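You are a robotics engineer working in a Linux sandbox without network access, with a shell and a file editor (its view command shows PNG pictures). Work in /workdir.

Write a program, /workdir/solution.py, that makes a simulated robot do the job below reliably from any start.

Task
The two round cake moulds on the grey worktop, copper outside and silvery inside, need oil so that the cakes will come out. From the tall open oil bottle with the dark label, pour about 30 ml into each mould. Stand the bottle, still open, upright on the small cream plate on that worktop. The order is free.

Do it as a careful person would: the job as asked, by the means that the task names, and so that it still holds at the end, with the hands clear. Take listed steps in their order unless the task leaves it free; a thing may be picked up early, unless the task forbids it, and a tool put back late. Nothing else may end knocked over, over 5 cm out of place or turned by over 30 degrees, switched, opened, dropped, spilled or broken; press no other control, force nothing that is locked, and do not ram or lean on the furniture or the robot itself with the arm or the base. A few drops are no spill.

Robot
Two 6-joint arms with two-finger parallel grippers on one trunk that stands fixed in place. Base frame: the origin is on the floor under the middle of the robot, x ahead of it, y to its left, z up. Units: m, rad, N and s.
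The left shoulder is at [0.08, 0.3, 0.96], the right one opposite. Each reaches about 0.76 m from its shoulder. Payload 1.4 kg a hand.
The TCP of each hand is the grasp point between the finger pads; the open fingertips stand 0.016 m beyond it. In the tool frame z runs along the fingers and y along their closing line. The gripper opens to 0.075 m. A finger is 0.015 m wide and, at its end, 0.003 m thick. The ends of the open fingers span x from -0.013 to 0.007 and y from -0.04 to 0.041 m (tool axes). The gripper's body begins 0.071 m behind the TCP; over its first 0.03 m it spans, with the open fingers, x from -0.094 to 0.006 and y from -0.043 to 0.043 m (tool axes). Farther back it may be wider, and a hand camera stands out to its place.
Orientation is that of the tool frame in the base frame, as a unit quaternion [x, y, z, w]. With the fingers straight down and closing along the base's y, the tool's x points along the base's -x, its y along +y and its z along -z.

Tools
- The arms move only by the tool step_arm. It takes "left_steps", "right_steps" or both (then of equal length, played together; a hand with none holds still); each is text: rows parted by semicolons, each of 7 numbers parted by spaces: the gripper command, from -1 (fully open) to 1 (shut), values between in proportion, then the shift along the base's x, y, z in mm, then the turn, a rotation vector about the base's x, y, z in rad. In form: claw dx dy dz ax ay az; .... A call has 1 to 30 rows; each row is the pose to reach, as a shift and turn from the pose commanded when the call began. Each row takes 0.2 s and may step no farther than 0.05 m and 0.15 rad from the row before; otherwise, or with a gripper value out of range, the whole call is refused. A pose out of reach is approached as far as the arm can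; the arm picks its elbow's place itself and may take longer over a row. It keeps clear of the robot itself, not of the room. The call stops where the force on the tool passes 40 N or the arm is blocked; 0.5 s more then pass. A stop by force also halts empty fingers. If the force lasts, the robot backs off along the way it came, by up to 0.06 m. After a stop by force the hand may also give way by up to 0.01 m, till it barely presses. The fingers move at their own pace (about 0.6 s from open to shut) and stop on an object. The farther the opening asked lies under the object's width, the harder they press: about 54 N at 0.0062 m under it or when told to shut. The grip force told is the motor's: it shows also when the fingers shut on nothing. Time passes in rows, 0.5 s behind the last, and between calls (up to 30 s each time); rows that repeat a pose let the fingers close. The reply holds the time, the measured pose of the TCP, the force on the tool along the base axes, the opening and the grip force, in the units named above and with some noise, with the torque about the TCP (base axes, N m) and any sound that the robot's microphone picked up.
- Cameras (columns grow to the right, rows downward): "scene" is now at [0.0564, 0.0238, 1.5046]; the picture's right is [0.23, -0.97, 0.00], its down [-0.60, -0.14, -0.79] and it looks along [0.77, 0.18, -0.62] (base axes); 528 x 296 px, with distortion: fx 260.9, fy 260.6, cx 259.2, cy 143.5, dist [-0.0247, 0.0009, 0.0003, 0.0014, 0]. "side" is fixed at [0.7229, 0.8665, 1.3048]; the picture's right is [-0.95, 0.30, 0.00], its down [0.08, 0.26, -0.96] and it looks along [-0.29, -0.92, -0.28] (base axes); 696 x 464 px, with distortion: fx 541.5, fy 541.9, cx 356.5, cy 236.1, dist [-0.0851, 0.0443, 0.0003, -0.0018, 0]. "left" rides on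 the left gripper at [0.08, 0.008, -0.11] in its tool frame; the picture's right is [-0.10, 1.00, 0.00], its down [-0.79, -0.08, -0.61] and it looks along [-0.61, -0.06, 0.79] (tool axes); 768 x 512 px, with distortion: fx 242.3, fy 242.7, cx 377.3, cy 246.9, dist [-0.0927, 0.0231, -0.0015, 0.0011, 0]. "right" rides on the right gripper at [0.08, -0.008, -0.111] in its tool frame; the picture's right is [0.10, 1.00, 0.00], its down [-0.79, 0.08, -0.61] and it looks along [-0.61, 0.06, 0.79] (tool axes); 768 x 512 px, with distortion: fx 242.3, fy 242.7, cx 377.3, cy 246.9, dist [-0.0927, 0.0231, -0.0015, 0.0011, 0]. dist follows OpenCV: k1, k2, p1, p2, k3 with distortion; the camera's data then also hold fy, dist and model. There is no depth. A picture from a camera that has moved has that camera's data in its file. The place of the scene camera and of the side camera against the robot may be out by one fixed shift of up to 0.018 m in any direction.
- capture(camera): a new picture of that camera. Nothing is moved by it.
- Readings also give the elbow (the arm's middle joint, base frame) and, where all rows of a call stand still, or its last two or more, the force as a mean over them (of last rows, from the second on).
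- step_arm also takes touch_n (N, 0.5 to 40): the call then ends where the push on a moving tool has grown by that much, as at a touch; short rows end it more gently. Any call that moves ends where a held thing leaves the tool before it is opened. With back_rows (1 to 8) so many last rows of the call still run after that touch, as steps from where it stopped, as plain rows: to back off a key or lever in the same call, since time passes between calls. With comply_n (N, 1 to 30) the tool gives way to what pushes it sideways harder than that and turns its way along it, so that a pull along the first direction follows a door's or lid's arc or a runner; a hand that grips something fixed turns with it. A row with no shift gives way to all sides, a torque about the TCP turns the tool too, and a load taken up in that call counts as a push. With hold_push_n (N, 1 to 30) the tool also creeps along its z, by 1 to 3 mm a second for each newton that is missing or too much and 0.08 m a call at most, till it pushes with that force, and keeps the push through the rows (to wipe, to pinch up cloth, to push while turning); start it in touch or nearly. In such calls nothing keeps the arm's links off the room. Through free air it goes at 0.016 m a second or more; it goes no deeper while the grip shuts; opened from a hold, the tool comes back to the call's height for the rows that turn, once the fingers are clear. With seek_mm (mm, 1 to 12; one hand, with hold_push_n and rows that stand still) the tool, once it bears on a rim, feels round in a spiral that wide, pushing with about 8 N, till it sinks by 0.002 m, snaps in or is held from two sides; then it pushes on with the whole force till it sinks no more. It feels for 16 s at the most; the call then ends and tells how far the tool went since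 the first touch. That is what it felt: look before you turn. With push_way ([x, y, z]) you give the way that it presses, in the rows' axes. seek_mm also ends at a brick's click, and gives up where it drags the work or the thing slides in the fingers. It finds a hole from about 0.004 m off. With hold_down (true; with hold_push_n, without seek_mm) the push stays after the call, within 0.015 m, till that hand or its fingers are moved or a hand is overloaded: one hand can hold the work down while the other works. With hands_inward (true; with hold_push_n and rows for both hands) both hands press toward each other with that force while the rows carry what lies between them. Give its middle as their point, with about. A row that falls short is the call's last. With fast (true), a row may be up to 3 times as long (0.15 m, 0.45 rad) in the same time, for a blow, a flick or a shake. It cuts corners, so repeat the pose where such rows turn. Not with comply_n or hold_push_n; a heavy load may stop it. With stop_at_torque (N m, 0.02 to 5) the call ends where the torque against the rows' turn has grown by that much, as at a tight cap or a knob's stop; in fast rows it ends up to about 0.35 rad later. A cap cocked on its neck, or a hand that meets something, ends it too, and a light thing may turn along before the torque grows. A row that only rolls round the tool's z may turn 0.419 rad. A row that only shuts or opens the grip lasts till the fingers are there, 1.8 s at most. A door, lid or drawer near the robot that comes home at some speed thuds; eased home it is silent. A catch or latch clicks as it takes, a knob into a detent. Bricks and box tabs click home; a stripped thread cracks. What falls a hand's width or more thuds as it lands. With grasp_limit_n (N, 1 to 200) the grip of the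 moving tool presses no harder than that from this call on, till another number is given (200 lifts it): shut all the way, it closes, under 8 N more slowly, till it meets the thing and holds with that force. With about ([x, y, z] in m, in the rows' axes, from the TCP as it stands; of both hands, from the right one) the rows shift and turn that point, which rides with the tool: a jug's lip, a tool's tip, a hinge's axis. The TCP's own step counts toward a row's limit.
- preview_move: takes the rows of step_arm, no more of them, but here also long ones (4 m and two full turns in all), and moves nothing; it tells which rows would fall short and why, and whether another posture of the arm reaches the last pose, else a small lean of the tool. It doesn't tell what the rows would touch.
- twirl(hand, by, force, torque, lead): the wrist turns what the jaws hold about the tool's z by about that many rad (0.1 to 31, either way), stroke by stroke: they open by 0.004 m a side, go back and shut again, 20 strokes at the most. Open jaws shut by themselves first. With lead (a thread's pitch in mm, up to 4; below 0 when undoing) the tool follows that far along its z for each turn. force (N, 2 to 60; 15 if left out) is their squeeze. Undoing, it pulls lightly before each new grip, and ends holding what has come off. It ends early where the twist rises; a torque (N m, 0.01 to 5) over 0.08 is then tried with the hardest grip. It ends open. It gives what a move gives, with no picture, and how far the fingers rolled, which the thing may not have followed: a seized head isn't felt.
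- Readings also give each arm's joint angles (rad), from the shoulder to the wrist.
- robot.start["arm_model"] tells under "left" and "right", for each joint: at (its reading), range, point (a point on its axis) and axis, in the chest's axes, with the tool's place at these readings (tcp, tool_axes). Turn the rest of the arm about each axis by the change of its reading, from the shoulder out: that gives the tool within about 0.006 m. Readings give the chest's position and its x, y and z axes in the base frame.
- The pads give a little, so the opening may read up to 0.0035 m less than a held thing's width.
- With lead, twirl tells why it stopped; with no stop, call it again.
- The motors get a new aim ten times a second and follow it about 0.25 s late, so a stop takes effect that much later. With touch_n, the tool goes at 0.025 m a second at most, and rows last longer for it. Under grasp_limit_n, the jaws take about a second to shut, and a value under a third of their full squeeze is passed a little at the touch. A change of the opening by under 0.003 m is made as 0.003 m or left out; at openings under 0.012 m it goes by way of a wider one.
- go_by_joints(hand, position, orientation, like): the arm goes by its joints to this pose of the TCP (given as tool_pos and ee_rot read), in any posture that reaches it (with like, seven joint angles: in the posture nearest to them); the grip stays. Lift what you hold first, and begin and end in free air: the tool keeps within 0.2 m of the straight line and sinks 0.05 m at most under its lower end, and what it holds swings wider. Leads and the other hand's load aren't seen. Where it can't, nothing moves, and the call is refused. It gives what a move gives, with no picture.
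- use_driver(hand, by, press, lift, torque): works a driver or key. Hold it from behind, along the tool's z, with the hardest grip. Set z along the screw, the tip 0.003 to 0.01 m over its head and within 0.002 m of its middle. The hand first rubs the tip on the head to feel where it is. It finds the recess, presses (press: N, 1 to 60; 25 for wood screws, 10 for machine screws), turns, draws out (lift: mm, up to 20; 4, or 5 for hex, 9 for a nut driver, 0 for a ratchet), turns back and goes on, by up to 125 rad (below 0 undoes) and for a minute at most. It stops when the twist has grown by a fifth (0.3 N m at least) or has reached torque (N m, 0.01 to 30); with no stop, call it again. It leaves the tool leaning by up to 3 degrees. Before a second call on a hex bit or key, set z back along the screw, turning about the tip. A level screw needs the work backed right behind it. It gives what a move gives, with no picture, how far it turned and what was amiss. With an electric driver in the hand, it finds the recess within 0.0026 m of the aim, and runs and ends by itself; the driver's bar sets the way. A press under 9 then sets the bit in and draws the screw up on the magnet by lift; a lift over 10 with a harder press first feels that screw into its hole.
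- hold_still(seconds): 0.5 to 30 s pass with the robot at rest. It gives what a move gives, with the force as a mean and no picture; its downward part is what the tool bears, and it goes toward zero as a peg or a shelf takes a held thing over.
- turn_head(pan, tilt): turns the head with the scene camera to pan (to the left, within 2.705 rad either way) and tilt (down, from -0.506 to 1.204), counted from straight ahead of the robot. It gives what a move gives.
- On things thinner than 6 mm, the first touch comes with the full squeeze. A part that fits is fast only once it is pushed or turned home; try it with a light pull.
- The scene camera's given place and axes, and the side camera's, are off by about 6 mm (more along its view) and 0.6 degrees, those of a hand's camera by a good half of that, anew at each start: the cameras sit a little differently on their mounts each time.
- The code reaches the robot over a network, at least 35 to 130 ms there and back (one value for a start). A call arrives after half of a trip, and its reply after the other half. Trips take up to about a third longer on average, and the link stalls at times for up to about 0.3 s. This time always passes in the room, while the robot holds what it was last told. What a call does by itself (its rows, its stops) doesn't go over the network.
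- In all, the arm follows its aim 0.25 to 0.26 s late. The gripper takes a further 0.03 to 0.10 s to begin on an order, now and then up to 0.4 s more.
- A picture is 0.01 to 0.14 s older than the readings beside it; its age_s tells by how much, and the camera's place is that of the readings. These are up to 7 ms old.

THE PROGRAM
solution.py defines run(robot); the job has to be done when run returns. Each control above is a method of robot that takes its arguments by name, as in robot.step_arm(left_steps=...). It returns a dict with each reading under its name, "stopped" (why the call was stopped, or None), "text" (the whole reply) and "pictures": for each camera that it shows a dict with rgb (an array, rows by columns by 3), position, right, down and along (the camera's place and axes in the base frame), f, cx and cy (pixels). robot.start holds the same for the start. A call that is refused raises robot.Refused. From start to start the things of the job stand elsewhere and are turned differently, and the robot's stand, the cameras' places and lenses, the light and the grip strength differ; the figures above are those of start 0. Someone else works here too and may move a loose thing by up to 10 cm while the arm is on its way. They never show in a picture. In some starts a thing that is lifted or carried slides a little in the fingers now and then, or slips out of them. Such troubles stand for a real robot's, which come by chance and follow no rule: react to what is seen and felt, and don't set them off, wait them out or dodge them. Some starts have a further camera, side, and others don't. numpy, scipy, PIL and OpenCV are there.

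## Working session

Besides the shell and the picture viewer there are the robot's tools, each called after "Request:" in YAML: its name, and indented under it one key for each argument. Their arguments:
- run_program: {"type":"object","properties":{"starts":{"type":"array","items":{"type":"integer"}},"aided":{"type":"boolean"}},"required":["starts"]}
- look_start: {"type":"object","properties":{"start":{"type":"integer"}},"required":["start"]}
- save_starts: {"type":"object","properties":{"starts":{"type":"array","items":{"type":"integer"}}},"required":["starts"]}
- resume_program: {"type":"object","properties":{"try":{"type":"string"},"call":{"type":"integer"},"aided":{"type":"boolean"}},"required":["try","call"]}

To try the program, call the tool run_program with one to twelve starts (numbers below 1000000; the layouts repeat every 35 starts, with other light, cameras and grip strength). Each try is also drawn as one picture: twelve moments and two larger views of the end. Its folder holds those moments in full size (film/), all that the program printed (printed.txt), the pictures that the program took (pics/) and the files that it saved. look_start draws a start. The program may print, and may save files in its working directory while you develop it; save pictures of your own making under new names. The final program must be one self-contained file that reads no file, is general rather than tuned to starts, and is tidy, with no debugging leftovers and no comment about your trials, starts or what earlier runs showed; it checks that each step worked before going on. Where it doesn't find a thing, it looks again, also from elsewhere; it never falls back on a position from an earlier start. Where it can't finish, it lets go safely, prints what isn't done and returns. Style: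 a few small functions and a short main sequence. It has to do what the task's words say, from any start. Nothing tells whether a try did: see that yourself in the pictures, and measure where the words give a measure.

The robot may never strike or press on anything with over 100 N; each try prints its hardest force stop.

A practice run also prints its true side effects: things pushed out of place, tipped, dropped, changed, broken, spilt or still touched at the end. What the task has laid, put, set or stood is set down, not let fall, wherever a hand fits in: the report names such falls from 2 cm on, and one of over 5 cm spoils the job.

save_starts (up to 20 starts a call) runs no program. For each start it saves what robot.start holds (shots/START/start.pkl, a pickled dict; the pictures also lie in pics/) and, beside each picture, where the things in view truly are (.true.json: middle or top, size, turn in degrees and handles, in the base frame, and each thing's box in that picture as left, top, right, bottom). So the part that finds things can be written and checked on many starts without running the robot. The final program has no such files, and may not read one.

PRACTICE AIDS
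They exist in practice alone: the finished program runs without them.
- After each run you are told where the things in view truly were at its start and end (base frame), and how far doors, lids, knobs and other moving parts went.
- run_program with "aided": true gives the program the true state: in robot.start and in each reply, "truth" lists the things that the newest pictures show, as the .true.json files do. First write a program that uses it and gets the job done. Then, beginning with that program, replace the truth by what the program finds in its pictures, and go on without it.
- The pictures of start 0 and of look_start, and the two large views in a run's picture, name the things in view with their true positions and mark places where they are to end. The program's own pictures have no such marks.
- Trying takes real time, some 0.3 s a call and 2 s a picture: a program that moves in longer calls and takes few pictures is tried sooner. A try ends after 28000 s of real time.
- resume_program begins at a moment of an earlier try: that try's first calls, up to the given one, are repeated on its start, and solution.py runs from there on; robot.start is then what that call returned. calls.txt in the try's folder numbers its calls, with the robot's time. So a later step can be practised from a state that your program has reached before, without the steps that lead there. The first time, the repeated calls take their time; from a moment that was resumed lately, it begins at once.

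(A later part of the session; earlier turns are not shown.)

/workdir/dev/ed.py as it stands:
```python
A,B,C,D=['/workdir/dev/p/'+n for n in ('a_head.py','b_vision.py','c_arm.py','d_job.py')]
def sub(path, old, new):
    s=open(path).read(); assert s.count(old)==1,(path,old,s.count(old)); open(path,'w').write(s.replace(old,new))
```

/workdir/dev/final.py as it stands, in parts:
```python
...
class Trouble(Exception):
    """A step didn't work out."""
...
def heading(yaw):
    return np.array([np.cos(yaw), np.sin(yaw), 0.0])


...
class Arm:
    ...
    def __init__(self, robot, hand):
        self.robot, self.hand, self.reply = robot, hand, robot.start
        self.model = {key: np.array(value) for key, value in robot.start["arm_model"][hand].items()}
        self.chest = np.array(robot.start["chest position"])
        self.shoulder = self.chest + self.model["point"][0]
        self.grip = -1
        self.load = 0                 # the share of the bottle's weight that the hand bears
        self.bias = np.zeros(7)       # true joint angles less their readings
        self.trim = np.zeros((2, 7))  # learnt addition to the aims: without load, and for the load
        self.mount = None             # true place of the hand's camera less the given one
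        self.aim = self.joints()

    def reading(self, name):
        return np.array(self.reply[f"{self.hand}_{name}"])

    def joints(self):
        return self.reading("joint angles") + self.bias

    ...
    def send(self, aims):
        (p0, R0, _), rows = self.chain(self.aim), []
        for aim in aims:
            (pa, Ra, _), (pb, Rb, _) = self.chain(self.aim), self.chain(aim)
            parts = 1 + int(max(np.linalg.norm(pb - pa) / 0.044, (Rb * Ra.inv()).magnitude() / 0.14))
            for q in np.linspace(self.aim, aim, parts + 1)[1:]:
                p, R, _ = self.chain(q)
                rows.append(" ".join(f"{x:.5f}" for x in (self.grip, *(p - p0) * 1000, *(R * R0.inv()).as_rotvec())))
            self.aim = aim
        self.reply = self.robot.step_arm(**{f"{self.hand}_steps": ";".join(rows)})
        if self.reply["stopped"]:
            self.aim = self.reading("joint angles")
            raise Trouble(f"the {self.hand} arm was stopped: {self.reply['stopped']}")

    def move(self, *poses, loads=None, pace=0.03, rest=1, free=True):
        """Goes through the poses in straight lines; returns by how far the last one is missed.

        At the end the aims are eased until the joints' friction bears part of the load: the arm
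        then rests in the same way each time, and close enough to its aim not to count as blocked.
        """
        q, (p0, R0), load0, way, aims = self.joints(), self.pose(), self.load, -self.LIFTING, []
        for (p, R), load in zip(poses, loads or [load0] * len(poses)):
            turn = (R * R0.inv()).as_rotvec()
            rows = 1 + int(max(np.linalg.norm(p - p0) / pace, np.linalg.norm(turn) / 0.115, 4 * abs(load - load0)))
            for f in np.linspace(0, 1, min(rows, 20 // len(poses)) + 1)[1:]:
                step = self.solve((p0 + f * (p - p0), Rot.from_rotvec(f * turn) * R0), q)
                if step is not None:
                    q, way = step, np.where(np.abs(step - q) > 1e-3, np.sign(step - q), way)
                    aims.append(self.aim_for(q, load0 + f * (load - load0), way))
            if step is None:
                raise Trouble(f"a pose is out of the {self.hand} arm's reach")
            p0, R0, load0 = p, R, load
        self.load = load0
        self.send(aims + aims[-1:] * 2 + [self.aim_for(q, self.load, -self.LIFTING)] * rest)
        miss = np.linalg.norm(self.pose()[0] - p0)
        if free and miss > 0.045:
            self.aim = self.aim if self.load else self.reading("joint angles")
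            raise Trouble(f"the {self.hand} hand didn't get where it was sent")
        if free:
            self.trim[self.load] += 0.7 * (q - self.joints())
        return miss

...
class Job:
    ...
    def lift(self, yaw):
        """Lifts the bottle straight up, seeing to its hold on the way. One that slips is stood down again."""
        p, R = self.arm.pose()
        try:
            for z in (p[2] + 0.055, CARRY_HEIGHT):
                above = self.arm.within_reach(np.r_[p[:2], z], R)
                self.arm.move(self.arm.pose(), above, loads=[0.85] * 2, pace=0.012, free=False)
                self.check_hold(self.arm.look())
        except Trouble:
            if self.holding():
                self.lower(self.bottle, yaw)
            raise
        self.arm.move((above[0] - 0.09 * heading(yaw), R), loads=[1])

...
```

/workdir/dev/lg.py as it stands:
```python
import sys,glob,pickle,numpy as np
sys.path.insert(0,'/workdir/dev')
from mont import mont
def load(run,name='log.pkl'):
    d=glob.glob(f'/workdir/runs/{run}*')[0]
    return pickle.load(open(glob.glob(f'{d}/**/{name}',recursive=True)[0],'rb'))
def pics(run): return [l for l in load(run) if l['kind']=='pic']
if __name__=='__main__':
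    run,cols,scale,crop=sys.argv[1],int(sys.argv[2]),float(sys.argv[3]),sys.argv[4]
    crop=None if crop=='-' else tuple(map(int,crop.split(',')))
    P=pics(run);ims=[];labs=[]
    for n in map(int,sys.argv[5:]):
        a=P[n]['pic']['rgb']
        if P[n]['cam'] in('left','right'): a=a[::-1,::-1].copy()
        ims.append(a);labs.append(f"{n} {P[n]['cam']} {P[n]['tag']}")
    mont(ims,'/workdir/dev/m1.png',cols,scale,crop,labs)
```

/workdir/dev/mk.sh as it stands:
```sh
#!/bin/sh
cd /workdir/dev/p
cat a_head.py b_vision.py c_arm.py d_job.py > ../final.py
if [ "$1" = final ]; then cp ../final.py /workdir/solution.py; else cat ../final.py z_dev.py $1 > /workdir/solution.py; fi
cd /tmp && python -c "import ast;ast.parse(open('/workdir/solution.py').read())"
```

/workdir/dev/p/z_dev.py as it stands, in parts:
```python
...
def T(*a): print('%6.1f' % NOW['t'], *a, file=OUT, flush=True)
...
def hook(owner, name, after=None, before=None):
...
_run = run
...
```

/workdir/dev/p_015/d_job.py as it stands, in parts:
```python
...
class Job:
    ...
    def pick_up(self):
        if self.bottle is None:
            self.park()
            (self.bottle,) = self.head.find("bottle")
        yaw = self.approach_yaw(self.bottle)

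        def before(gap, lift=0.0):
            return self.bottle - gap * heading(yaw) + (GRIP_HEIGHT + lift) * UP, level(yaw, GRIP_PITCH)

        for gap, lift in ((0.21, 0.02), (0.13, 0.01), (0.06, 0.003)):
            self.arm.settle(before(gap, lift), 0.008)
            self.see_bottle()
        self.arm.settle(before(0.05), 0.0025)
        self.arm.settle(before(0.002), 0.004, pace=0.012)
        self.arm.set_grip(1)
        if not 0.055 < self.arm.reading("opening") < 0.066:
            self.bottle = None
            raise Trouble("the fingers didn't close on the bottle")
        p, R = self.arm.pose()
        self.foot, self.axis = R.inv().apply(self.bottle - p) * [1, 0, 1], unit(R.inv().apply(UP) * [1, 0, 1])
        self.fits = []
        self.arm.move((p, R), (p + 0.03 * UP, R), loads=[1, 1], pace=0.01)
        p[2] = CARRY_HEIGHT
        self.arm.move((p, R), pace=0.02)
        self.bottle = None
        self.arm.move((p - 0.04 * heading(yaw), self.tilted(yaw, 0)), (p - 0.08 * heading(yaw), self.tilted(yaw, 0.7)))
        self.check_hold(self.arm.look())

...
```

```bash
cd /workdir; cat dev/p/b_vision.py
```

```text
# ---------------------------------------------------------------- pictures

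class View:
    """A picture as white-balanced log colours, with its camera's place, axes and lens."""

    def __init__(self, picture):
        self.rgb = np.asarray(picture["rgb"])
        self.at = np.array(picture["position"], float)
        self.axes = Rot.from_matrix(np.transpose([picture[k] for k in ("right", "down", "along")]))
        self.lens = np.array([[picture["f"], 0, picture["cx"]],
                              [0, picture.get("fy", picture["f"]), picture["cy"]], [0, 0, 1]])
        self.dist = np.array(picture.get("dist", np.zeros(5)), float)
        logs = np.log(self.rgb.astype(np.float32) + 6)
        tint = logs - logs.mean(2, keepdims=True)
        neutral = (self.rgb.min(2) > 45) & (self.rgb.max(2) < 230) & (np.abs(tint).max(2) < 0.15)
        self.colour = logs - (np.median(tint[neutral], axis=0) if neutral.any() else 0)
        self.grey, self.red = self.colour.mean(2), self.colour[..., 0].copy()
        self.warmth = np.clip(self.colour[..., 0] - self.colour[..., 2], 0, None)

    def into(self, p, R):
        """Changes to the frame that has the pose (p, R)."""
        self.at, self.axes = R.inv().apply(self.at - p), R.inv() * self.axes

    def out_of(self, p, R):
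        self.at, self.axes = p + R.apply(self.at), R * self.axes

    def rays(self, pixels):
        pixels = np.asarray(pixels, float).reshape(-1, 1, 2)
        flat = cv2.undistortPointsIter(pixels, self.lens, self.dist, None, None, (3, 40, 1e-4))[:, 0]
        return unit(self.axes.apply(np.c_[flat, np.ones(len(flat))]))

    def sample(self, image, points):
        """The image's values where a table of points appears; NaN outside the picture."""
        local = (points - self.at) @ self.axes.as_matrix()
        x, y = np.moveaxis(local[..., :2] / np.maximum(local[..., 2:], 1e-3), -1, 0)
        k1, k2, p1, p2, k3 = self.dist
        r = np.minimum(x * x + y * y, 9)
        gain = 1 + r * (k1 + r * (k2 + r * k3))
        u = self.lens[0, 0] * (x * gain + 2 * p1 * x * y + p2 * (r + 2 * x * x)) + self.lens[0, 2]
        v = self.lens[1, 1] * (y * gain + 2 * p2 * x * y + p1 * (r + 2 * y * y)) + self.lens[1, 2]
        return cv2.remap(image, u.astype(np.float32), v.astype(np.float32), cv2.INTER_LINEAR,
                         borderValue=(np.nan,) * 3)

    def contrast(self, points, others):
        """How much the colour differs between pairs of points, from 0 to 1, as a mean of each row."""
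        change = np.abs(self.sample(self.colour, points) - self.sample(self.colour, others)).mean(-1)
        return np.nan_to_num(np.tanh(change / 0.2)).mean(1)

    def lighter(self, points, others, scale):
        """How much lighter the points are than the others, from -1 to 1."""
        return np.nan_to_num(np.tanh((self.sample(self.grey, points) - self.sample(self.grey, others)) / scale))


def squaring_turn(view, span, from_hand):
    """The turn of the camera, within span degrees, that lays the room's edges along the base axes."""
    lines = cv2.createLineSegmentDetector().detect(cv2.cvtColor(view.rgb, cv2.COLOR_RGB2GRAY))[0]
    lines = np.zeros((0, 4)) if lines is None else lines[:, 0]
    length = np.linalg.norm(lines[:, :2] - lines[:, 2:], axis=1)
    x, y = (((lines[:, :2] + lines[:, 2:]) / 2 - view.lens[:2, 2]) / view.lens[0, 0]).T
    own = from_hand & (np.abs(x) < np.where(y > -0.2, 0.8, 0.5))
    lines, length = lines[(length > 20) & ~own], length[(length > 20) & ~own]
    if len(lines) < 5:
        return np.zeros(3)
    normals = unit(np.cross(view.rays(lines[:, :2]), view.rays(lines[:, 2:])))
    turns = np.radians(grid(0, [span] * 3, 1))
    misses = np.abs(normals @ Rot.from_rotvec(turns).as_matrix().transpose(0, 2, 1)).min(2)
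    turn = turns[np.argmax(np.exp(-(misses / 0.015) ** 2) @ length)]
    damping = (0.012 / np.radians(span)) ** 2
    for scale in (0.012, 0.008, 0.005, 0.005):
        turned = Rot.from_rotvec(turn).apply(normals)
        along = np.eye(3)[np.abs(turned).argmin(1)]
        miss, slope = (turned * along).sum(1), np.cross(turned, along)
        weighted = slope.T * length / 50 / (1 + (miss / scale) ** 2) ** 2
        turn = turn - np.linalg.solve(weighted @ slope + damping * np.eye(3), weighted @ miss + damping * turn)
    return turn


def mount_error(view):
    """How far the hand's camera sits from its given place, by the open fingers (tool frame)."""
    corners = np.array([[-19, 37.5, -9], [-7, 37.5, 11], [6, 37.5, 16], [6, 39, 16], [6, 43, -8], [6, 52, -35]])
    t = np.r_[np.linspace(0, 1.9, 10), 2.5, np.linspace(3.05, 5, 10)]
    edge = np.stack([np.interp(t, np.arange(6), c / 1000) for c in corners.T], 1)
    out = np.where(t[:, None] < 2, [0, -1, 0], np.where(t[:, None] > 3, [0, 1, 0], [0, 0, 2.5]))
    edge, out = (np.r_[a, a * [1, -1, 1]] for a in (edge, out))
    best = np.zeros(3)
    for half, step in ((0.012, 0.001), (0.0015, 0.00025)):
        shifts, across = grid(best, [half] * 3, step), out * (0.7 * step + 0.0005)
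        best = shifts[view.lighter(edge + across - shifts[:, None], edge - across - shifts[:, None], 1).mean(1).argmax()]
    return best


# ---------------------------------------------------------------- things on the worktop

def ring(view, places, radius, z, arc=(-np.pi, np.pi), count=32):
    """Points on a circle over each place; the arc counts from the side that faces the camera."""
    toward = view.at - places
    angle = np.arctan2(toward[:, 1:2], toward[:, :1]) + arc[0] + (np.arange(count) + 0.5) / count * (arc[1] - arc[0])
    return places[:, None] + np.stack([radius * np.cos(angle), radius * np.sin(angle), np.full_like(angle, z)], -1)


def outline(view, feet, heights, share=1.0, pixels=0.0):
    """Points on both sides of an upright bottle, at a share of its radius and some pixels farther out."""
    away = (feet - view.at) * [1, 1, 0]
    distance = np.linalg.norm(away, axis=1, keepdims=True)
    radius = np.interp(heights, *PROFILE.T)
    radius = radius / np.sqrt(np.maximum(1 - (radius / distance) ** 2, 0.3))
    middle = feet[:, None] + heights[:, None] * UP
    reach = share * radius + pixels * np.linalg.norm(middle - view.at, axis=-1) / view.lens[0, 0]
    side = reach[..., None] * np.cross(away / distance, UP)[:, None]
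    return np.concatenate([middle - side, middle + side], 1)


def outline_score(view, feet, heights, out=0.0):
    return view.contrast(*(outline(view, feet, heights, pixels=out + across) for across in (-1.2, 1.2)))


def bottle_score(view, feet):
    """Amber that begins at the foot, a dark label above it and the bottle's outline."""
    def mean(image, *parts):
        values = view.sample(image, np.concatenate(parts, 1))
        return np.nansum(values, 1) / np.maximum(np.isfinite(values).sum(1), 0.3 * values.shape[1])

    r, g, b = np.moveaxis(view.colour, -1, 0)
    amber = np.clip(np.minimum(g - b, 2 * (r - g) + 0.1) / 0.3, 0, 1) * np.clip((1.6 * (g - b) - (r - g)) / 0.15, 0, 1)
    dark = np.clip((np.percentile(view.grey, 60) - 0.5 - view.grey) / 0.5, 0, 1)
    front = (-1.1, 1.1)
    oil = mean(amber, *(ring(view, feet, RADIUS, z, front, 6) for z in (0.009, 0.015, 0.021)))
    oil -= mean(amber, *(ring(view, feet, RADIUS, z, front, 6) for z in (-0.005, -0.012)))
    oil -= mean(amber, *(outline(view, feet, np.array([0.01, 0.02, 0.03]), share) for share in (1.3, 1.6)))
    label = mean(dark, *(outline(view, feet, np.linspace(0.06, 0.18, 10), share) for share in (0.2, 0.5, 0.8)))
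    edges = outline_score(view, feet, np.linspace(0.01, 0.33, 33))
    return np.sqrt(np.clip(oil, 0, 1) * np.clip(label, 0, 0.5)) * edges


def mould_score(view, places):
    """A copper wall that faces the camera, a sharp rim and a light floor."""
    def mean(*circle):
        return np.nan_to_num(view.sample(copper, ring(view, places, *circle))).mean(1)

    r, g, b = np.moveaxis(view.colour, -1, 0)
    copper = np.clip((r - g - 0.05) / 0.2, 0, 1) * np.clip((1.3 * (r - g) - (g - b)) / 0.1, 0, 1)
    front, back = (-0.93, 0.93), (1.57, 4.71)
    wall = np.mean([mean(0.044 + 0.44 * z, z, front, 7) for z in (0.012, 0.03, 0.05, 0.068)], 0)
    elsewhere = np.maximum(mean(0.06, 0, front, 7), mean(0.062, MOULD_HEIGHT))
    rim = view.contrast(*(ring(view, places, radius, MOULD_HEIGHT) for radius in (0.076, 0.085)))
    floor = view.lighter(*(ring(view, places, radius, 0.003, back, 12) for radius in (0.037, 0.047)), 0.3).mean(1)
    return np.sqrt(np.clip(wall - elsewhere, 0, 0.5)) * (rim + 0.5 * np.clip(floor, 0, 1))


def plate_score(view, places):
    """A light, even disc of the plate's size."""
    def circle(radius):
        return ring(view, places, radius, 0.021)

    edge = view.lighter(circle(0.085), circle(0.095), 0.25).mean(1)
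    inner = np.concatenate([view.sample(view.grey, circle(radius)) for radius in (0.02, 0.04, 0.07)], 1)
    brim = np.median(view.sample(view.grey, circle(0.082)), axis=1, keepdims=True)
    return np.clip(edge, 0, 1) * np.nan_to_num(np.exp(-((inner - brim) / 0.5) ** 2)).mean(1)


def search(view, score, centre, half, count=1):
    """The best places on the worktop around centre, each with its score."""
    coarse = grid(centre, (*half, 0), 0.005)
    scores, found = score(view, coarse), []
    for _ in range(count):
        fine = grid(coarse[scores.argmax()], (0.007, 0.007, 0), 0.001)
        fits = score(view, fine)
        found.append((fine[fits.argmax()], fits.max()))
        scores[np.linalg.norm(coarse - found[-1][0], axis=1) < 0.13] = 0
    return found


# ---------------------------------------------------------------- the bottle from close by

COLUMNS = np.arcsin(np.linspace(-0.88, 0.88, 48))


class Cylinder:
    """The bottle's body in a view. Angles round it count from the side that faces the camera."""

    def __init__(self, view, foot, axis):
        self.view, self.foot, self.axis = view, foot, axis
        toward = view.at - foot - axis * ((view.at - foot) @ axis)
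        self.front, self.distance = unit(toward), np.linalg.norm(toward)
        self.side, self.pixel = np.cross(axis, self.front), self.distance / view.lens[0, 0]
        dx, dy = RADIUS * np.cos(COLUMNS) - self.distance, RADIUS * np.sin(COLUMNS)
        through = (self.distance ** 2 - RADIUS ** 2) / (dx * dx + dy * dy)
        self.behind = np.arctan2(through * dy, self.distance + through * dx)

    def wall(self, angles, heights, radius=RADIUS):
        out = np.cos(angles)[:, None] * self.front + np.sin(angles)[:, None] * self.side
        return self.foot + radius * out + heights[..., None] * self.axis

    def cover(self, facing):
        """Which columns show a label with its middle at facing: on the near wall, then on the far one."""
        near, far = (np.cos(a - np.asarray(facing)[..., None]) > np.cos(LABEL_WRAP) for a in (COLUMNS, self.behind))
        return np.concatenate([near, far & ~near], -1) / len(COLUMNS)

    def band(self, image, heights, pixels=0):
        """The image's values for each height and column: on the near wall, then on the far one."""
        return self.view.sample(image, self.wall(np.r_[COLUMNS, self.behind], heights[:, None] + pixels * self.pixel))

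    def steps(self, heights):
        """For each height and column: how much lighter it is below than above."""
        red = self.view.red
        fine, wide = (np.tanh((self.band(red, heights, -n) - self.band(red, heights, n)) / 0.7) for n in (0.8, 3))
        return np.nan_to_num(0.6 * fine + 0.4 * wide)

    def foot_edge(self, heights):
        """For each height, the sign that the oil begins there."""
        walls = (self.wall(np.linspace(-1, 1, 16), heights[:, None] + rise, BORE) for rise in (0.005, -0.002))
        above, below = (np.tanh(self.view.sample(self.view.warmth, wall) / 0.5) for wall in walls)
        return np.nan_to_num(above - below).mean(1)

    def label_edge(self, facing, heights):
        """For each height, the sign that the label begins there. Below a line of its text it is dark again.

        On the far wall the oil's surface looks much like that edge, so there the label's top counts too.
        """
        (near, far), red = np.split(self.cover(facing), 2), self.view.red
        lasts = np.nan_to_num((self.band(red, heights - 0.008) - self.band(red, heights, 3)) / 0.5, nan=1)
        step = self.steps(heights) * np.clip(lasts, 0.2, 1)
        if near.sum() > 0.5 * far.sum():
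            return step[:, :len(near)] @ near / near.sum()
        clear = np.clip(1.2 - np.nan_to_num(self.band(self.view.warmth, heights, -3)) / 0.5, 0.3, 1)
        top = -self.steps(heights + LABEL_HIGH - LABEL_LOW)[:, len(near):] @ far
        top = maximum_filter1d(top, int(0.01 / abs(heights[1] - heights[0])))
        return ((step * clear)[:, len(near):] @ far + 0.5 * top) / far.sum()

    def oil_edge(self, up, levels):
        """For each level on the axis, the sign that the oil's surface meets the near wall there."""
        amber, angles = np.tanh(self.view.warmth / 0.8), np.linspace(-1.05, 1.05, 90)
        rise = (self.wall(angles, np.zeros(1), BORE) - self.foot) @ up / (self.axis @ up)
        line = self.wall(angles, levels[:, None] - rise, BORE + 0.0007)
        across = unit(up - self.front * (up @ self.front))
        steps = [weight * (self.view.sample(amber, line - gap * across) - self.view.sample(amber, line + gap * across))
                 for gap, weight in ((0.0004, 1), (0.001, 0.5))]
        return np.nan_to_num(steps).sum(0).mean(1)

    def flank(self, sign, heights):
        """The normal of the plane through the camera and one side of the outline."""
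        out, step = sign * self.side / np.sqrt(1 - (RADIUS / self.distance) ** 2), self.pixel / 4
        n, slopes = int(0.006 / step), np.arange(-20, 21)
        shifts, lever = np.arange(-n, n + 60), np.linspace(-0.5, 0.5, len(heights))
        middle = self.foot + heights[:, None] * self.axis
        strip = middle[:, None] + (RADIUS + step * np.arange(-n - 15, n + 75))[:, None] * out
        strip = self.view.sample(self.view.colour, strip)
        edges = np.nan_to_num(np.tanh(np.abs(strip[:, 6:] - strip[:, :-6]).mean(-1) / 0.15))
        columns = shifts + n + 12 + np.rint(np.outer(slopes, lever)).astype(int)[..., None]
        votes = edges[np.arange(len(heights))[:, None], columns].mean(1)
        beyond = maximum_filter1d(votes, 41, axis=1)[:, 30:2 * n + 30]
        votes = cv2.blur(votes, (3, 1))
        votes = votes[:, :2 * n] - 0.5 * votes[:, 9:2 * n + 9] - 0.5 * beyond
        votes -= 20 * step * (np.abs(shifts[:2 * n]) + np.abs(slopes)[:, None])
        i, k = np.unravel_index(votes.argmax(), votes.shape)
        ends = middle[[0, -1]] + (RADIUS + step * (shifts[k] + slopes[i] * lever[[0, -1]]))[:, None] * out
        return unit(np.cross(*(ends - self.view.at)))

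    def refitted(self, low, high):
        """The axis that fits the outline between two heights: its point nearest the origin, and its direction."""
        normals = [self.flank(sign, np.linspace(low, high, 60)) for sign in (-1, 1)]
        axis, old = unit(np.cross(*normals)), self.foot - self.view.at
        axis *= np.sign(axis @ self.axis)
        offsets = [*(RADIUS * np.sign(np.dot(normals, old))), -axis @ self.view.at]
        return self.view.at + np.linalg.solve([*normals, axis], offsets), axis


def fit_standing(view, guess, depths, sides):
    """Fits the bottle at these offsets beyond and beside guess: the best score, foot and label's facing."""
    first, facings, fits = Cylinder(view, guess, UP), np.radians(np.arange(0, 360, 5)), []
    rises, shifts = np.arange(-0.02, 0.022, 0.0007), np.arange(-0.005, 0.005, 0.0004)
    heights = np.r_[np.linspace(0.012, 0.05, 12), np.linspace(0.06, 0.18, 18), np.linspace(0.19, 0.33, 30)]
    doubt = 0.12 * max(first.distance - 0.09, 0.06)
    for depth, side in product(depths[first.distance + depths > 0.09], sides):
        body = Cylinder(view, guess - depth * first.front + side * first.side, UP)
        low, high = body.steps(LABEL_LOW + rises) - 0.25, -body.steps(LABEL_HIGH + rises) - 0.25
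        steps = np.repeat([0.6, 0.1], len(COLUMNS)) * low + 1.4 * high
        marks = steps @ body.cover(facings).T + 0.6 * body.foot_edge(rises)[:, None]
        marks *= np.exp(-(rises[:, None] / doubt) ** 2) * (0.5 + 0.5 * np.exp(-(depth / doubt) ** 2))
        i, k = np.unravel_index(marks.argmax(), marks.shape)
        feet = body.foot + rises[i] * UP + shifts[:, None] * body.side
        foot = feet[[outline_score(view, feet, heights).argmax()]]
        edge, *beyond = (outline_score(view, foot, heights, out)[0] for out in (0, 2.5, 4, 6))
        fits.append((max(marks.max(), 0) * (edge - 0.5 * max(beyond)), foot[0], facings[k]))
    return max(fits, key=lambda fit: fit[0], default=(0, guess, 0))
```

```bash
cd /workdir; cat dev/t31.py; python dev/t31.py 2>&1 | tail -40; grep -n "TROUBLE" -B14 -A25 runs/022_start32/trace.txt | cut -c1-190 | head -90
```

```text
import sys,glob,os,numpy as np
sys.path.insert(0,'/workdir/dev')
from lg import load
for d in sorted(glob.glob('/workdir/runs/*')):
    run=os.path.basename(d)
    try: L=load(run)
    except Exception as e: continue
    for i,l in enumerate(L):
        r=l.get('r') or {}
        if r.get('stopped'): print(run,i+1,len(l.get('kw',{}).get('right_steps','').split(';')),r['stopped'][:230],r['right_tool_pos'],r['right_opening'])
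006_start16 19 1 stopped in row 6 (right hand): the arm was blocked; the commanded pose is now the measured one [0.7058, -0.1981, 1.0378] 0.0601
006_start29 19 1 stopped in row 6 (right hand): the arm was blocked; the commanded pose is now the measured one [0.7105, -0.204, 1.0325] 0.0595
007_start16 2 1 stopped in row 1 (right hand): the arm was blocked; the commanded pose is now the measured one [0.7104, -0.1967, 1.0205] 0.0601
008_start16 11 1 stopped in row 1 (right hand): the arm was blocked; the commanded pose is now the measured one [0.7109, -0.1969, 1.0207] 0.0601
008_start16 34 1 stopped in row 1 (right hand): the arm was blocked; the commanded pose is now the measured one [0.738, -0.1961, 1.0206] 0.0601
008_start16 49 1 stopped in row 1 (right hand): the arm was blocked; the commanded pose is now the measured one [0.7345, -0.1963, 1.0218] 0.0601
009_start10 3 1 stopped in row 7 (right hand): the arm was blocked; the commanded pose is now the measured one [0.2205, -0.8934, 1.0293] 0.0589
010_start29 3 1 stopped in row 7 (right hand): the arm was blocked; the commanded pose is now the measured one [0.2244, -0.8937, 1.0275] 0.0589
011_start10 3 1 stopped in row 8 (right hand): the arm was blocked; the commanded pose is now the measured one [0.2222, -0.8936, 1.0268] 0.0603
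011_start10 4 1 stopped in row 5 (right hand): the arm was blocked; the commanded pose is now the measured one [0.2237, -0.8939, 1.1072] 0.0593
011_start10 5 1 stopped in row 13 (right hand): the arm was blocked; the commanded pose is now the measured one [0.2226, -0.8929, 1.0271] 0.0593
011_start10 6 1 stopped in row 8 (right hand): the arm was blocked; the commanded pose is now the measured one [0.2225, -0.8941, 1.0299] 0.0593
011_start10 7 1 stopped in row 8 (right hand): the arm was blocked; the commanded pose is now the measured one [0.2227, -0.8947, 1.034] 0.0589
011_start10 11 1 stopped in row 9 (right hand): the arm was blocked; the commanded pose is now the measured one [0.2253, -0.8993, 1.0923] 0.0584
011_start10 13 1 stopped in row 10 (right hand): the arm was blocked; the commanded pose is now the measured one [0.2259, -0.9015, 1.0946] 0.0584
016_start32 22 4 stopped in row 4 (right hand): the arm was blocked; the commanded pose is now the measured one [0.6941, 0.0094, 1.0212] 0.0614
017_start32 22 24 stopped in row 17 (right hand): the held thing left the tool; the commanded pose is now the measured one [0.6851, -0.001, 1.1973] 0.0234
017_start32 168 24 stopped in row 16 (right hand): the held thing left the tool; the commanded pose is now the measured one [0.589, -0.1787, 1.2025] 0.0228
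022_start32 54 4 stopped in row 4 (right hand): the arm was blocked; the commanded pose is now the measured one [0.6945, 0.005, 1.0256] 0.0601
59- 113.2 c43 move r 0 0.646 -0.001 1.016 err [0.5 0.8 1.4] [ 0.1 -0.2  0.1] dq [ 0.   0.1 -0.2 -0.1 -0.1 -0.1] lag 13  1.6 op 74.9
60- 115.4 c44 move r 0 0.697 0.013 1.014 err [-1.3  0.4  1.9] [-0.   0.1  0. ] dq [ 0.1 -0.3  0.1  0.3  0.1  0. ] lag 15  1.4 op 74.9
61- 120.7 c46 move r 0.85 0.696 0.012 1.071 err [  0.4  -0.9 -12.7] [-0.9  1.7  0.1] dq [-0.1  0.8 -0.4  1.5 -0.2  0. ] lag 61  9.9 op 60.1
62- 120.7 c47 look pic 15 bias [ 1.6 -1.8 -1.9]  ([0.707, 0.01, 1.096], 3, [0.925, 1.267])
63- 120.7    label -0.0716 0.54/0.02
64- 120.7    hold grip 124.6 z -1.6 y -1.0 pitch 6.9 roll -0.2
65- 124.2 c48 move r 0.85 0.683 0.005 1.130 err [  2.4  -2.8 -17.2] [-1.4  2.4  0. ] dq [-0.4  1.5 -1.2  2.5 -0.4 -0.1] lag 64 10.6 op 60.1
66- 124.2 c49 look pic 16 bias [ 1.9 -1.7 -1.9]  ([0.696, 0.002, 1.151], 3, [0.98, 1.322])
67- 124.2    label -0.0709 0.54/0.04
68- 124.2    hold grip 123.9 z -2.0 y -0.4 pitch 7.9 roll -0.5
69- 126.6 c50 move r 1 0.596 -0.017 1.130 err [ 2.3 -0.9  0.7] [ 0.1 -0.2 -0.1] dq [-0.2  0.3 -0.4 -0.2 -0.2 -0. ] lag 51  8.9 op 60.1
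70- 129.3 c51 move r 1 0.678 0.003 1.133 err [-1.6 -0.2 -3.4] [-0.6  0.4 -0.1] dq [ 0.1 -0.5  1.3 -0.3  0.2 -0.3] lag 60  9.9 op 60.1
71- 131.6 c52 move r 1 0.696 0.012 1.056 err [ 0.5  1.  -8.2] [0.2 0.7 0.2] dq [-0.   0.5  0.4 -0.3 -0.3  0.5] lag 69 10.3 op 60.1
72- 131.6 c53 look pic 17 bias [ 2.2 -2.3 -2.1]  ([0.706, 0.012, 1.088], 2, [0.917, 1.258])
73: 133.8 TROUBLE the right arm was stopped: stopped in row 4 (right hand): the arm was blocked; the commanded pose is now the measured one
74- 133.8 == recover
75- 133.8 == stand_on_plate
76- 138.9 c55 move r 1 0.514 -0.293 1.131 err [10.9  1.8 30.9] [ 1.6 -4.6 -0.2] dq [ 0.2  1.1 -3.4 -2.6  0.1  1.9] lag 23  5.2 op 60.1
77- 138.9    search pic 18 plate_score 0.572 -0.173 e[-15.7  -0.3] 0.94
78- 142.0 c57 move r 1 0.574 -0.174 1.059 err [2.5 1.2 6.8] [-0.1 -1.3  0.4] dq [-0.   0.1 -0.5 -0.8 -0.3 -0.5] lag 29  4.9 op 60.1
79- 142.0 c58 look pic 19 bias [ 2.  -1.3 -1.4]  ([0.584, -0.177, 1.111], 1, [0.942, 1.281])
80- 143.7 c59 move r 1 0.574 -0.174 1.044 err [-0.6 -0.3  1.1] [-0.2 -0.2  0.1] dq [-0.  -0.2  0.2 -0.2 -0.  -0.3] lag 29  5.0 op 60.1
81- 143.7 == lower
82- 145.3 c60 move r 1 0.574 -0.174 1.030 err [ 0.1 -0.   4.4] [ 0.3 -0.4  0.1] dq [-0.1 -0.4 -0.2  0.1 -0.2  0.1] lag 25  4.7 op 60.1
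83- 146.9 c61 move r 1 0.574 -0.174 1.018 err [-1.2 -1.8  4.6] [ 0.  -0.6 -0.3] dq [-0.1 -0.7  0.3 -0.1  0.2 -0.1] lag 25  4.5 op 60.1
84- 148.6 c62 move r 1 0.574 -0.174 1.006 err [ 0.8 -0.9 13.6] [ 0.3 -1.8 -0.2] dq [-0.1 -1.1 -0.2 -0.6  0.1 -0.2] lag 16  3.2 op 60.1
85- 151.1 c63 move r 0 0.575 -0.175 1.020 err [ 1.  -0.  -1.7] [ 0.5 -0.1 -0. ] dq [-0.1  0.4  0.1 -0.6 -0.2  0.4] lag 10  1.7 op 60.1
86- 151.1 c64 look pic 20 bias [ 1.9 -1.4 -1.5]  ([0.584, -0.178, 1.064], 1, [0.895, 1.234])
87- 151.1 == let_go
88- 157.1 c66 move r 0 0.430 -0.197 1.039 err [ 6.9  1.7 23.7] [ 1.8 -4.2 -0.2] dq [-0.1  0.1 -1.4 -3.2  0.1  0.3] lag 34  6.0 op 74.9
89- 158.7 c67 move r 0 0.414 -0.197 1.031 err [ 5.6  0.4 23. ] [ 1.8 -3.9 -0.2] dq [-0.4 -0.5 -1.2 -2.5 -0.3  0.2] lag 33  5.7 op 74.9
90- 160.3 c68 move r 0 0.414 -0.197 1.031 err [-0.5  1.4  4. ] [ 0.3 -0.5  0.2] dq [ 0.3 -0.4 -0.2  0.   0.1  0. ] lag 29  5.0 op 74.9
91- 160.3 c69 look pic 21 bias [ 1.5 -1.3 -1.6]  ([0.582, -0.177, 1.064], 0, [0.895, 1.233])
92- 160.3    standing e [-2.8  1.2] z 0.8991 phi 0 sc 0.72
93- 170.1 c70 move r 0 0.330 -0.400 1.100 err [ 1.5  4.  12.9] [ 6.  -1.1 -0.5] dq [-1.   0.3 -0.7 -1.9 -3.8  6.7] lag 30  4.9 op 74.9
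94- 170.1    search pic 22 plate_score 0.570 -0.171 e[-17.7   1.7] 0.51
95- 170.1 == pick_up
96- 173.4 c72 move r 0 0.372 -0.207 1.040 err [-1.3 -8.1 -6.1] [-5.5  0.3 -0.8] dq [ 0.3 -0.2  0.5  0.8  1.7 -4.9] lag 29  5.3 op 74.9
97- 174.8 c73 move r 0 0.372 -0.207 1.040 err [ 0.2 -1.5 -3.9] [-2.   0.4 -0.3] dq [ 0.4  0.5  0.1  0.2  1.  -1.5] lag 27  4.8 op 74.9
98- 174.8 c74 look pic 23 bias [ 0.8 -1.4 -1.8]  ([0.582, -0.177, 1.064], 0, [0.895, 1.233])
```

```bash
cd /workdir; cp -r dev/p dev/p_022; cat > /tmp/e.py <<'EOF'
exec(open('/workdir/dev/ed.py').read())
sub(C, '''        self.aim = self.joints()

''', '''        self.aim = self.joints()
        self.adrift = False           # whether a stop has replaced the aim by one that is only roughly known

''')
sub(C, '''            self.aim = self.reading("joint angles")
            raise Trouble(f"the {self.hand} arm was stopped''', '''            self.aim, self.adrift = self.reading("joint angles"), True
            raise Trouble(f"the {self.hand} arm was stopped''')
sub(C, '''        if free and miss > 0.045:
            self.aim = self.aim if self.load else self.reading("joint angles")
            raise Trouble(f"the {self.hand} hand didn't get where it was sent")
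        if free:
''', '''        if free and self.adrift:
            self.aim, self.adrift = self.aim + self.joints() - q, False
        elif free and miss > 0.045:
            self.adrift = True
            raise Trouble(f"the {self.hand} hand didn't get where it was sent")
        elif free:
''')
sub(D, "loads=[0.85] * 2, pace", "loads=[1, 1], pace")
sub(D, "self.arm.move((above[0] - 0.09 * heading(yaw), R), loads=[1])", "self.arm.move((above[0] - 0.09 * heading(yaw), R))")
EOF
python /tmp/e.py; grep -l "didn't get" runs/*/trace.txt; grep -h "didn't get" -B3 runs/01[2-9]*/trace.txt runs/02*/trace.txt | cut -c1-170 | head -20
cat > dev/p/e3.py <<'EOF'
def experiment(robot):
    import zlib
    rng = np.random.default_rng(zlib.crc32(np.asarray(robot.start['pictures']['scene']['rgb']).tobytes()))
    def off(lo=0.05):
        a = rng.uniform(0, 2 * np.pi); return heading(a) * rng.uniform(lo, 0.1)
    st = {'skip': 0}
    def after_survey(r, s):
        st['skip'] = int(rng.integers(0, 3))
        while True:
            d = off(0.025)
            if st['skip'] < 1 or d[0] < 0.02 * (2 - st['skip']): break
        s.bottle = s.bottle + d; s.sighted = s.sighted + d
        T('CORRUPT bottle', d * 1e3, 'skip', st['skip'])
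    hook(Job, 'survey', after_survey)
    sb = Job.see_bottle
    def see(s):
        if st['skip'] > 0: st['skip'] -= 1; return
        sb(s)
    Job.see_bottle = see
    def before_oil(s, m):
        if m.visits == 0:
            d = off(); m.place = m.place + d; T('CORRUPT mould', d * 1e3)
    hook(Job, 'oil', before=before_oil)
    def before_plate(s):
        if 'plate' not in st:
            st['plate'] = d = off(); s.plate = s.plate + d; T('CORRUPT plate', d * 1e3)
    hook(Job, 'stand_on_plate', before=before_plate)
    _run(robot)
EOF
sh dev/mk.sh e3.py; cat dev/sm.sh
```

```text
runs/012_start10/trace.txt
runs/013_start10/trace.txt
runs/016_start32/trace.txt
  11.8    search pic 1 bottle_score 0.581 -0.022 e[ 4. 10.] 0.41
  11.8    search pic 2 plate_score 0.567 -0.179 e[ 6. 11.] 0.92
  11.8    search pic 3 mould_score 0.579 0.110 e[ 9. 10.] 0.91 0.605 0.294 e[10. 10.] 0.89
  20.6 TROUBLE the right hand didn't get where it was sent
--
  47.8    search pic 10 bottle_score 0.604 -0.020 e[27. 12.] 0.43
  47.8    search pic 11 plate_score 0.569 -0.178 e[ 8. 12.] 0.92
  47.8    search pic 12 mould_score 0.581 0.112 e[11. 12.] 0.92 0.605 0.298 e[10. 14.] 0.87
  56.3 TROUBLE the right hand didn't get where it was sent
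--
  76.0    search pic 16 bottle_score 0.593 -0.021 e[16. 11.] 0.42
  76.0    search pic 17 plate_score 0.566 -0.178 e[ 5. 12.] 0.91
  76.0    search pic 18 mould_score 0.577 0.111 e[ 7. 11.] 0.94 0.602 0.295 e[ 7. 11.] 0.88
  84.5 TROUBLE the right hand didn't get where it was sent
--
 104.0    search pic 22 bottle_score 0.594 -0.022 e[17. 10.] 0.42
 104.0    search pic 23 plate_score 0.567 -0.178 e[ 6. 12.] 0.91
 104.0    search pic 24 mould_score 0.580 0.111 e[10. 11.] 0.93 0.606 0.296 e[11. 12.] 0.85
 112.1 TROUBLE the right hand didn't get where it was sent
--
#!/bin/sh
# one-line summaries of all runs with this prefix
for d in /workdir/runs/$1*; do
  echo "$(basename $d) calls $(wc -l < $d/calls.txt): $(grep 'LEFT\|DASH\|TROUBLE\|== pick' $d/trace.txt | awk '/LEFT/{printf "%s ",$3} /DASH/{printf "(%.1f) ",$5} /== pick/{printf "| "} /TROUBLE/{$2="";printf "[%s] ",substr($0,1,70)}')"
  echo "   grips: $(grep 'hold grip' $d/trace.txt | awk '{g=int($4+.5);z=int($6); if(NR==1||(g-a)^2>3||(z-b)^2>5){printf "%s/%s ",g,z;a=g;b=z}}') maxlag $(grep -o 'lag *[0-9]* *[0-9.]*' $d/trace.txt | awk '$3>m{m=$3}END{print m}')"
done
```

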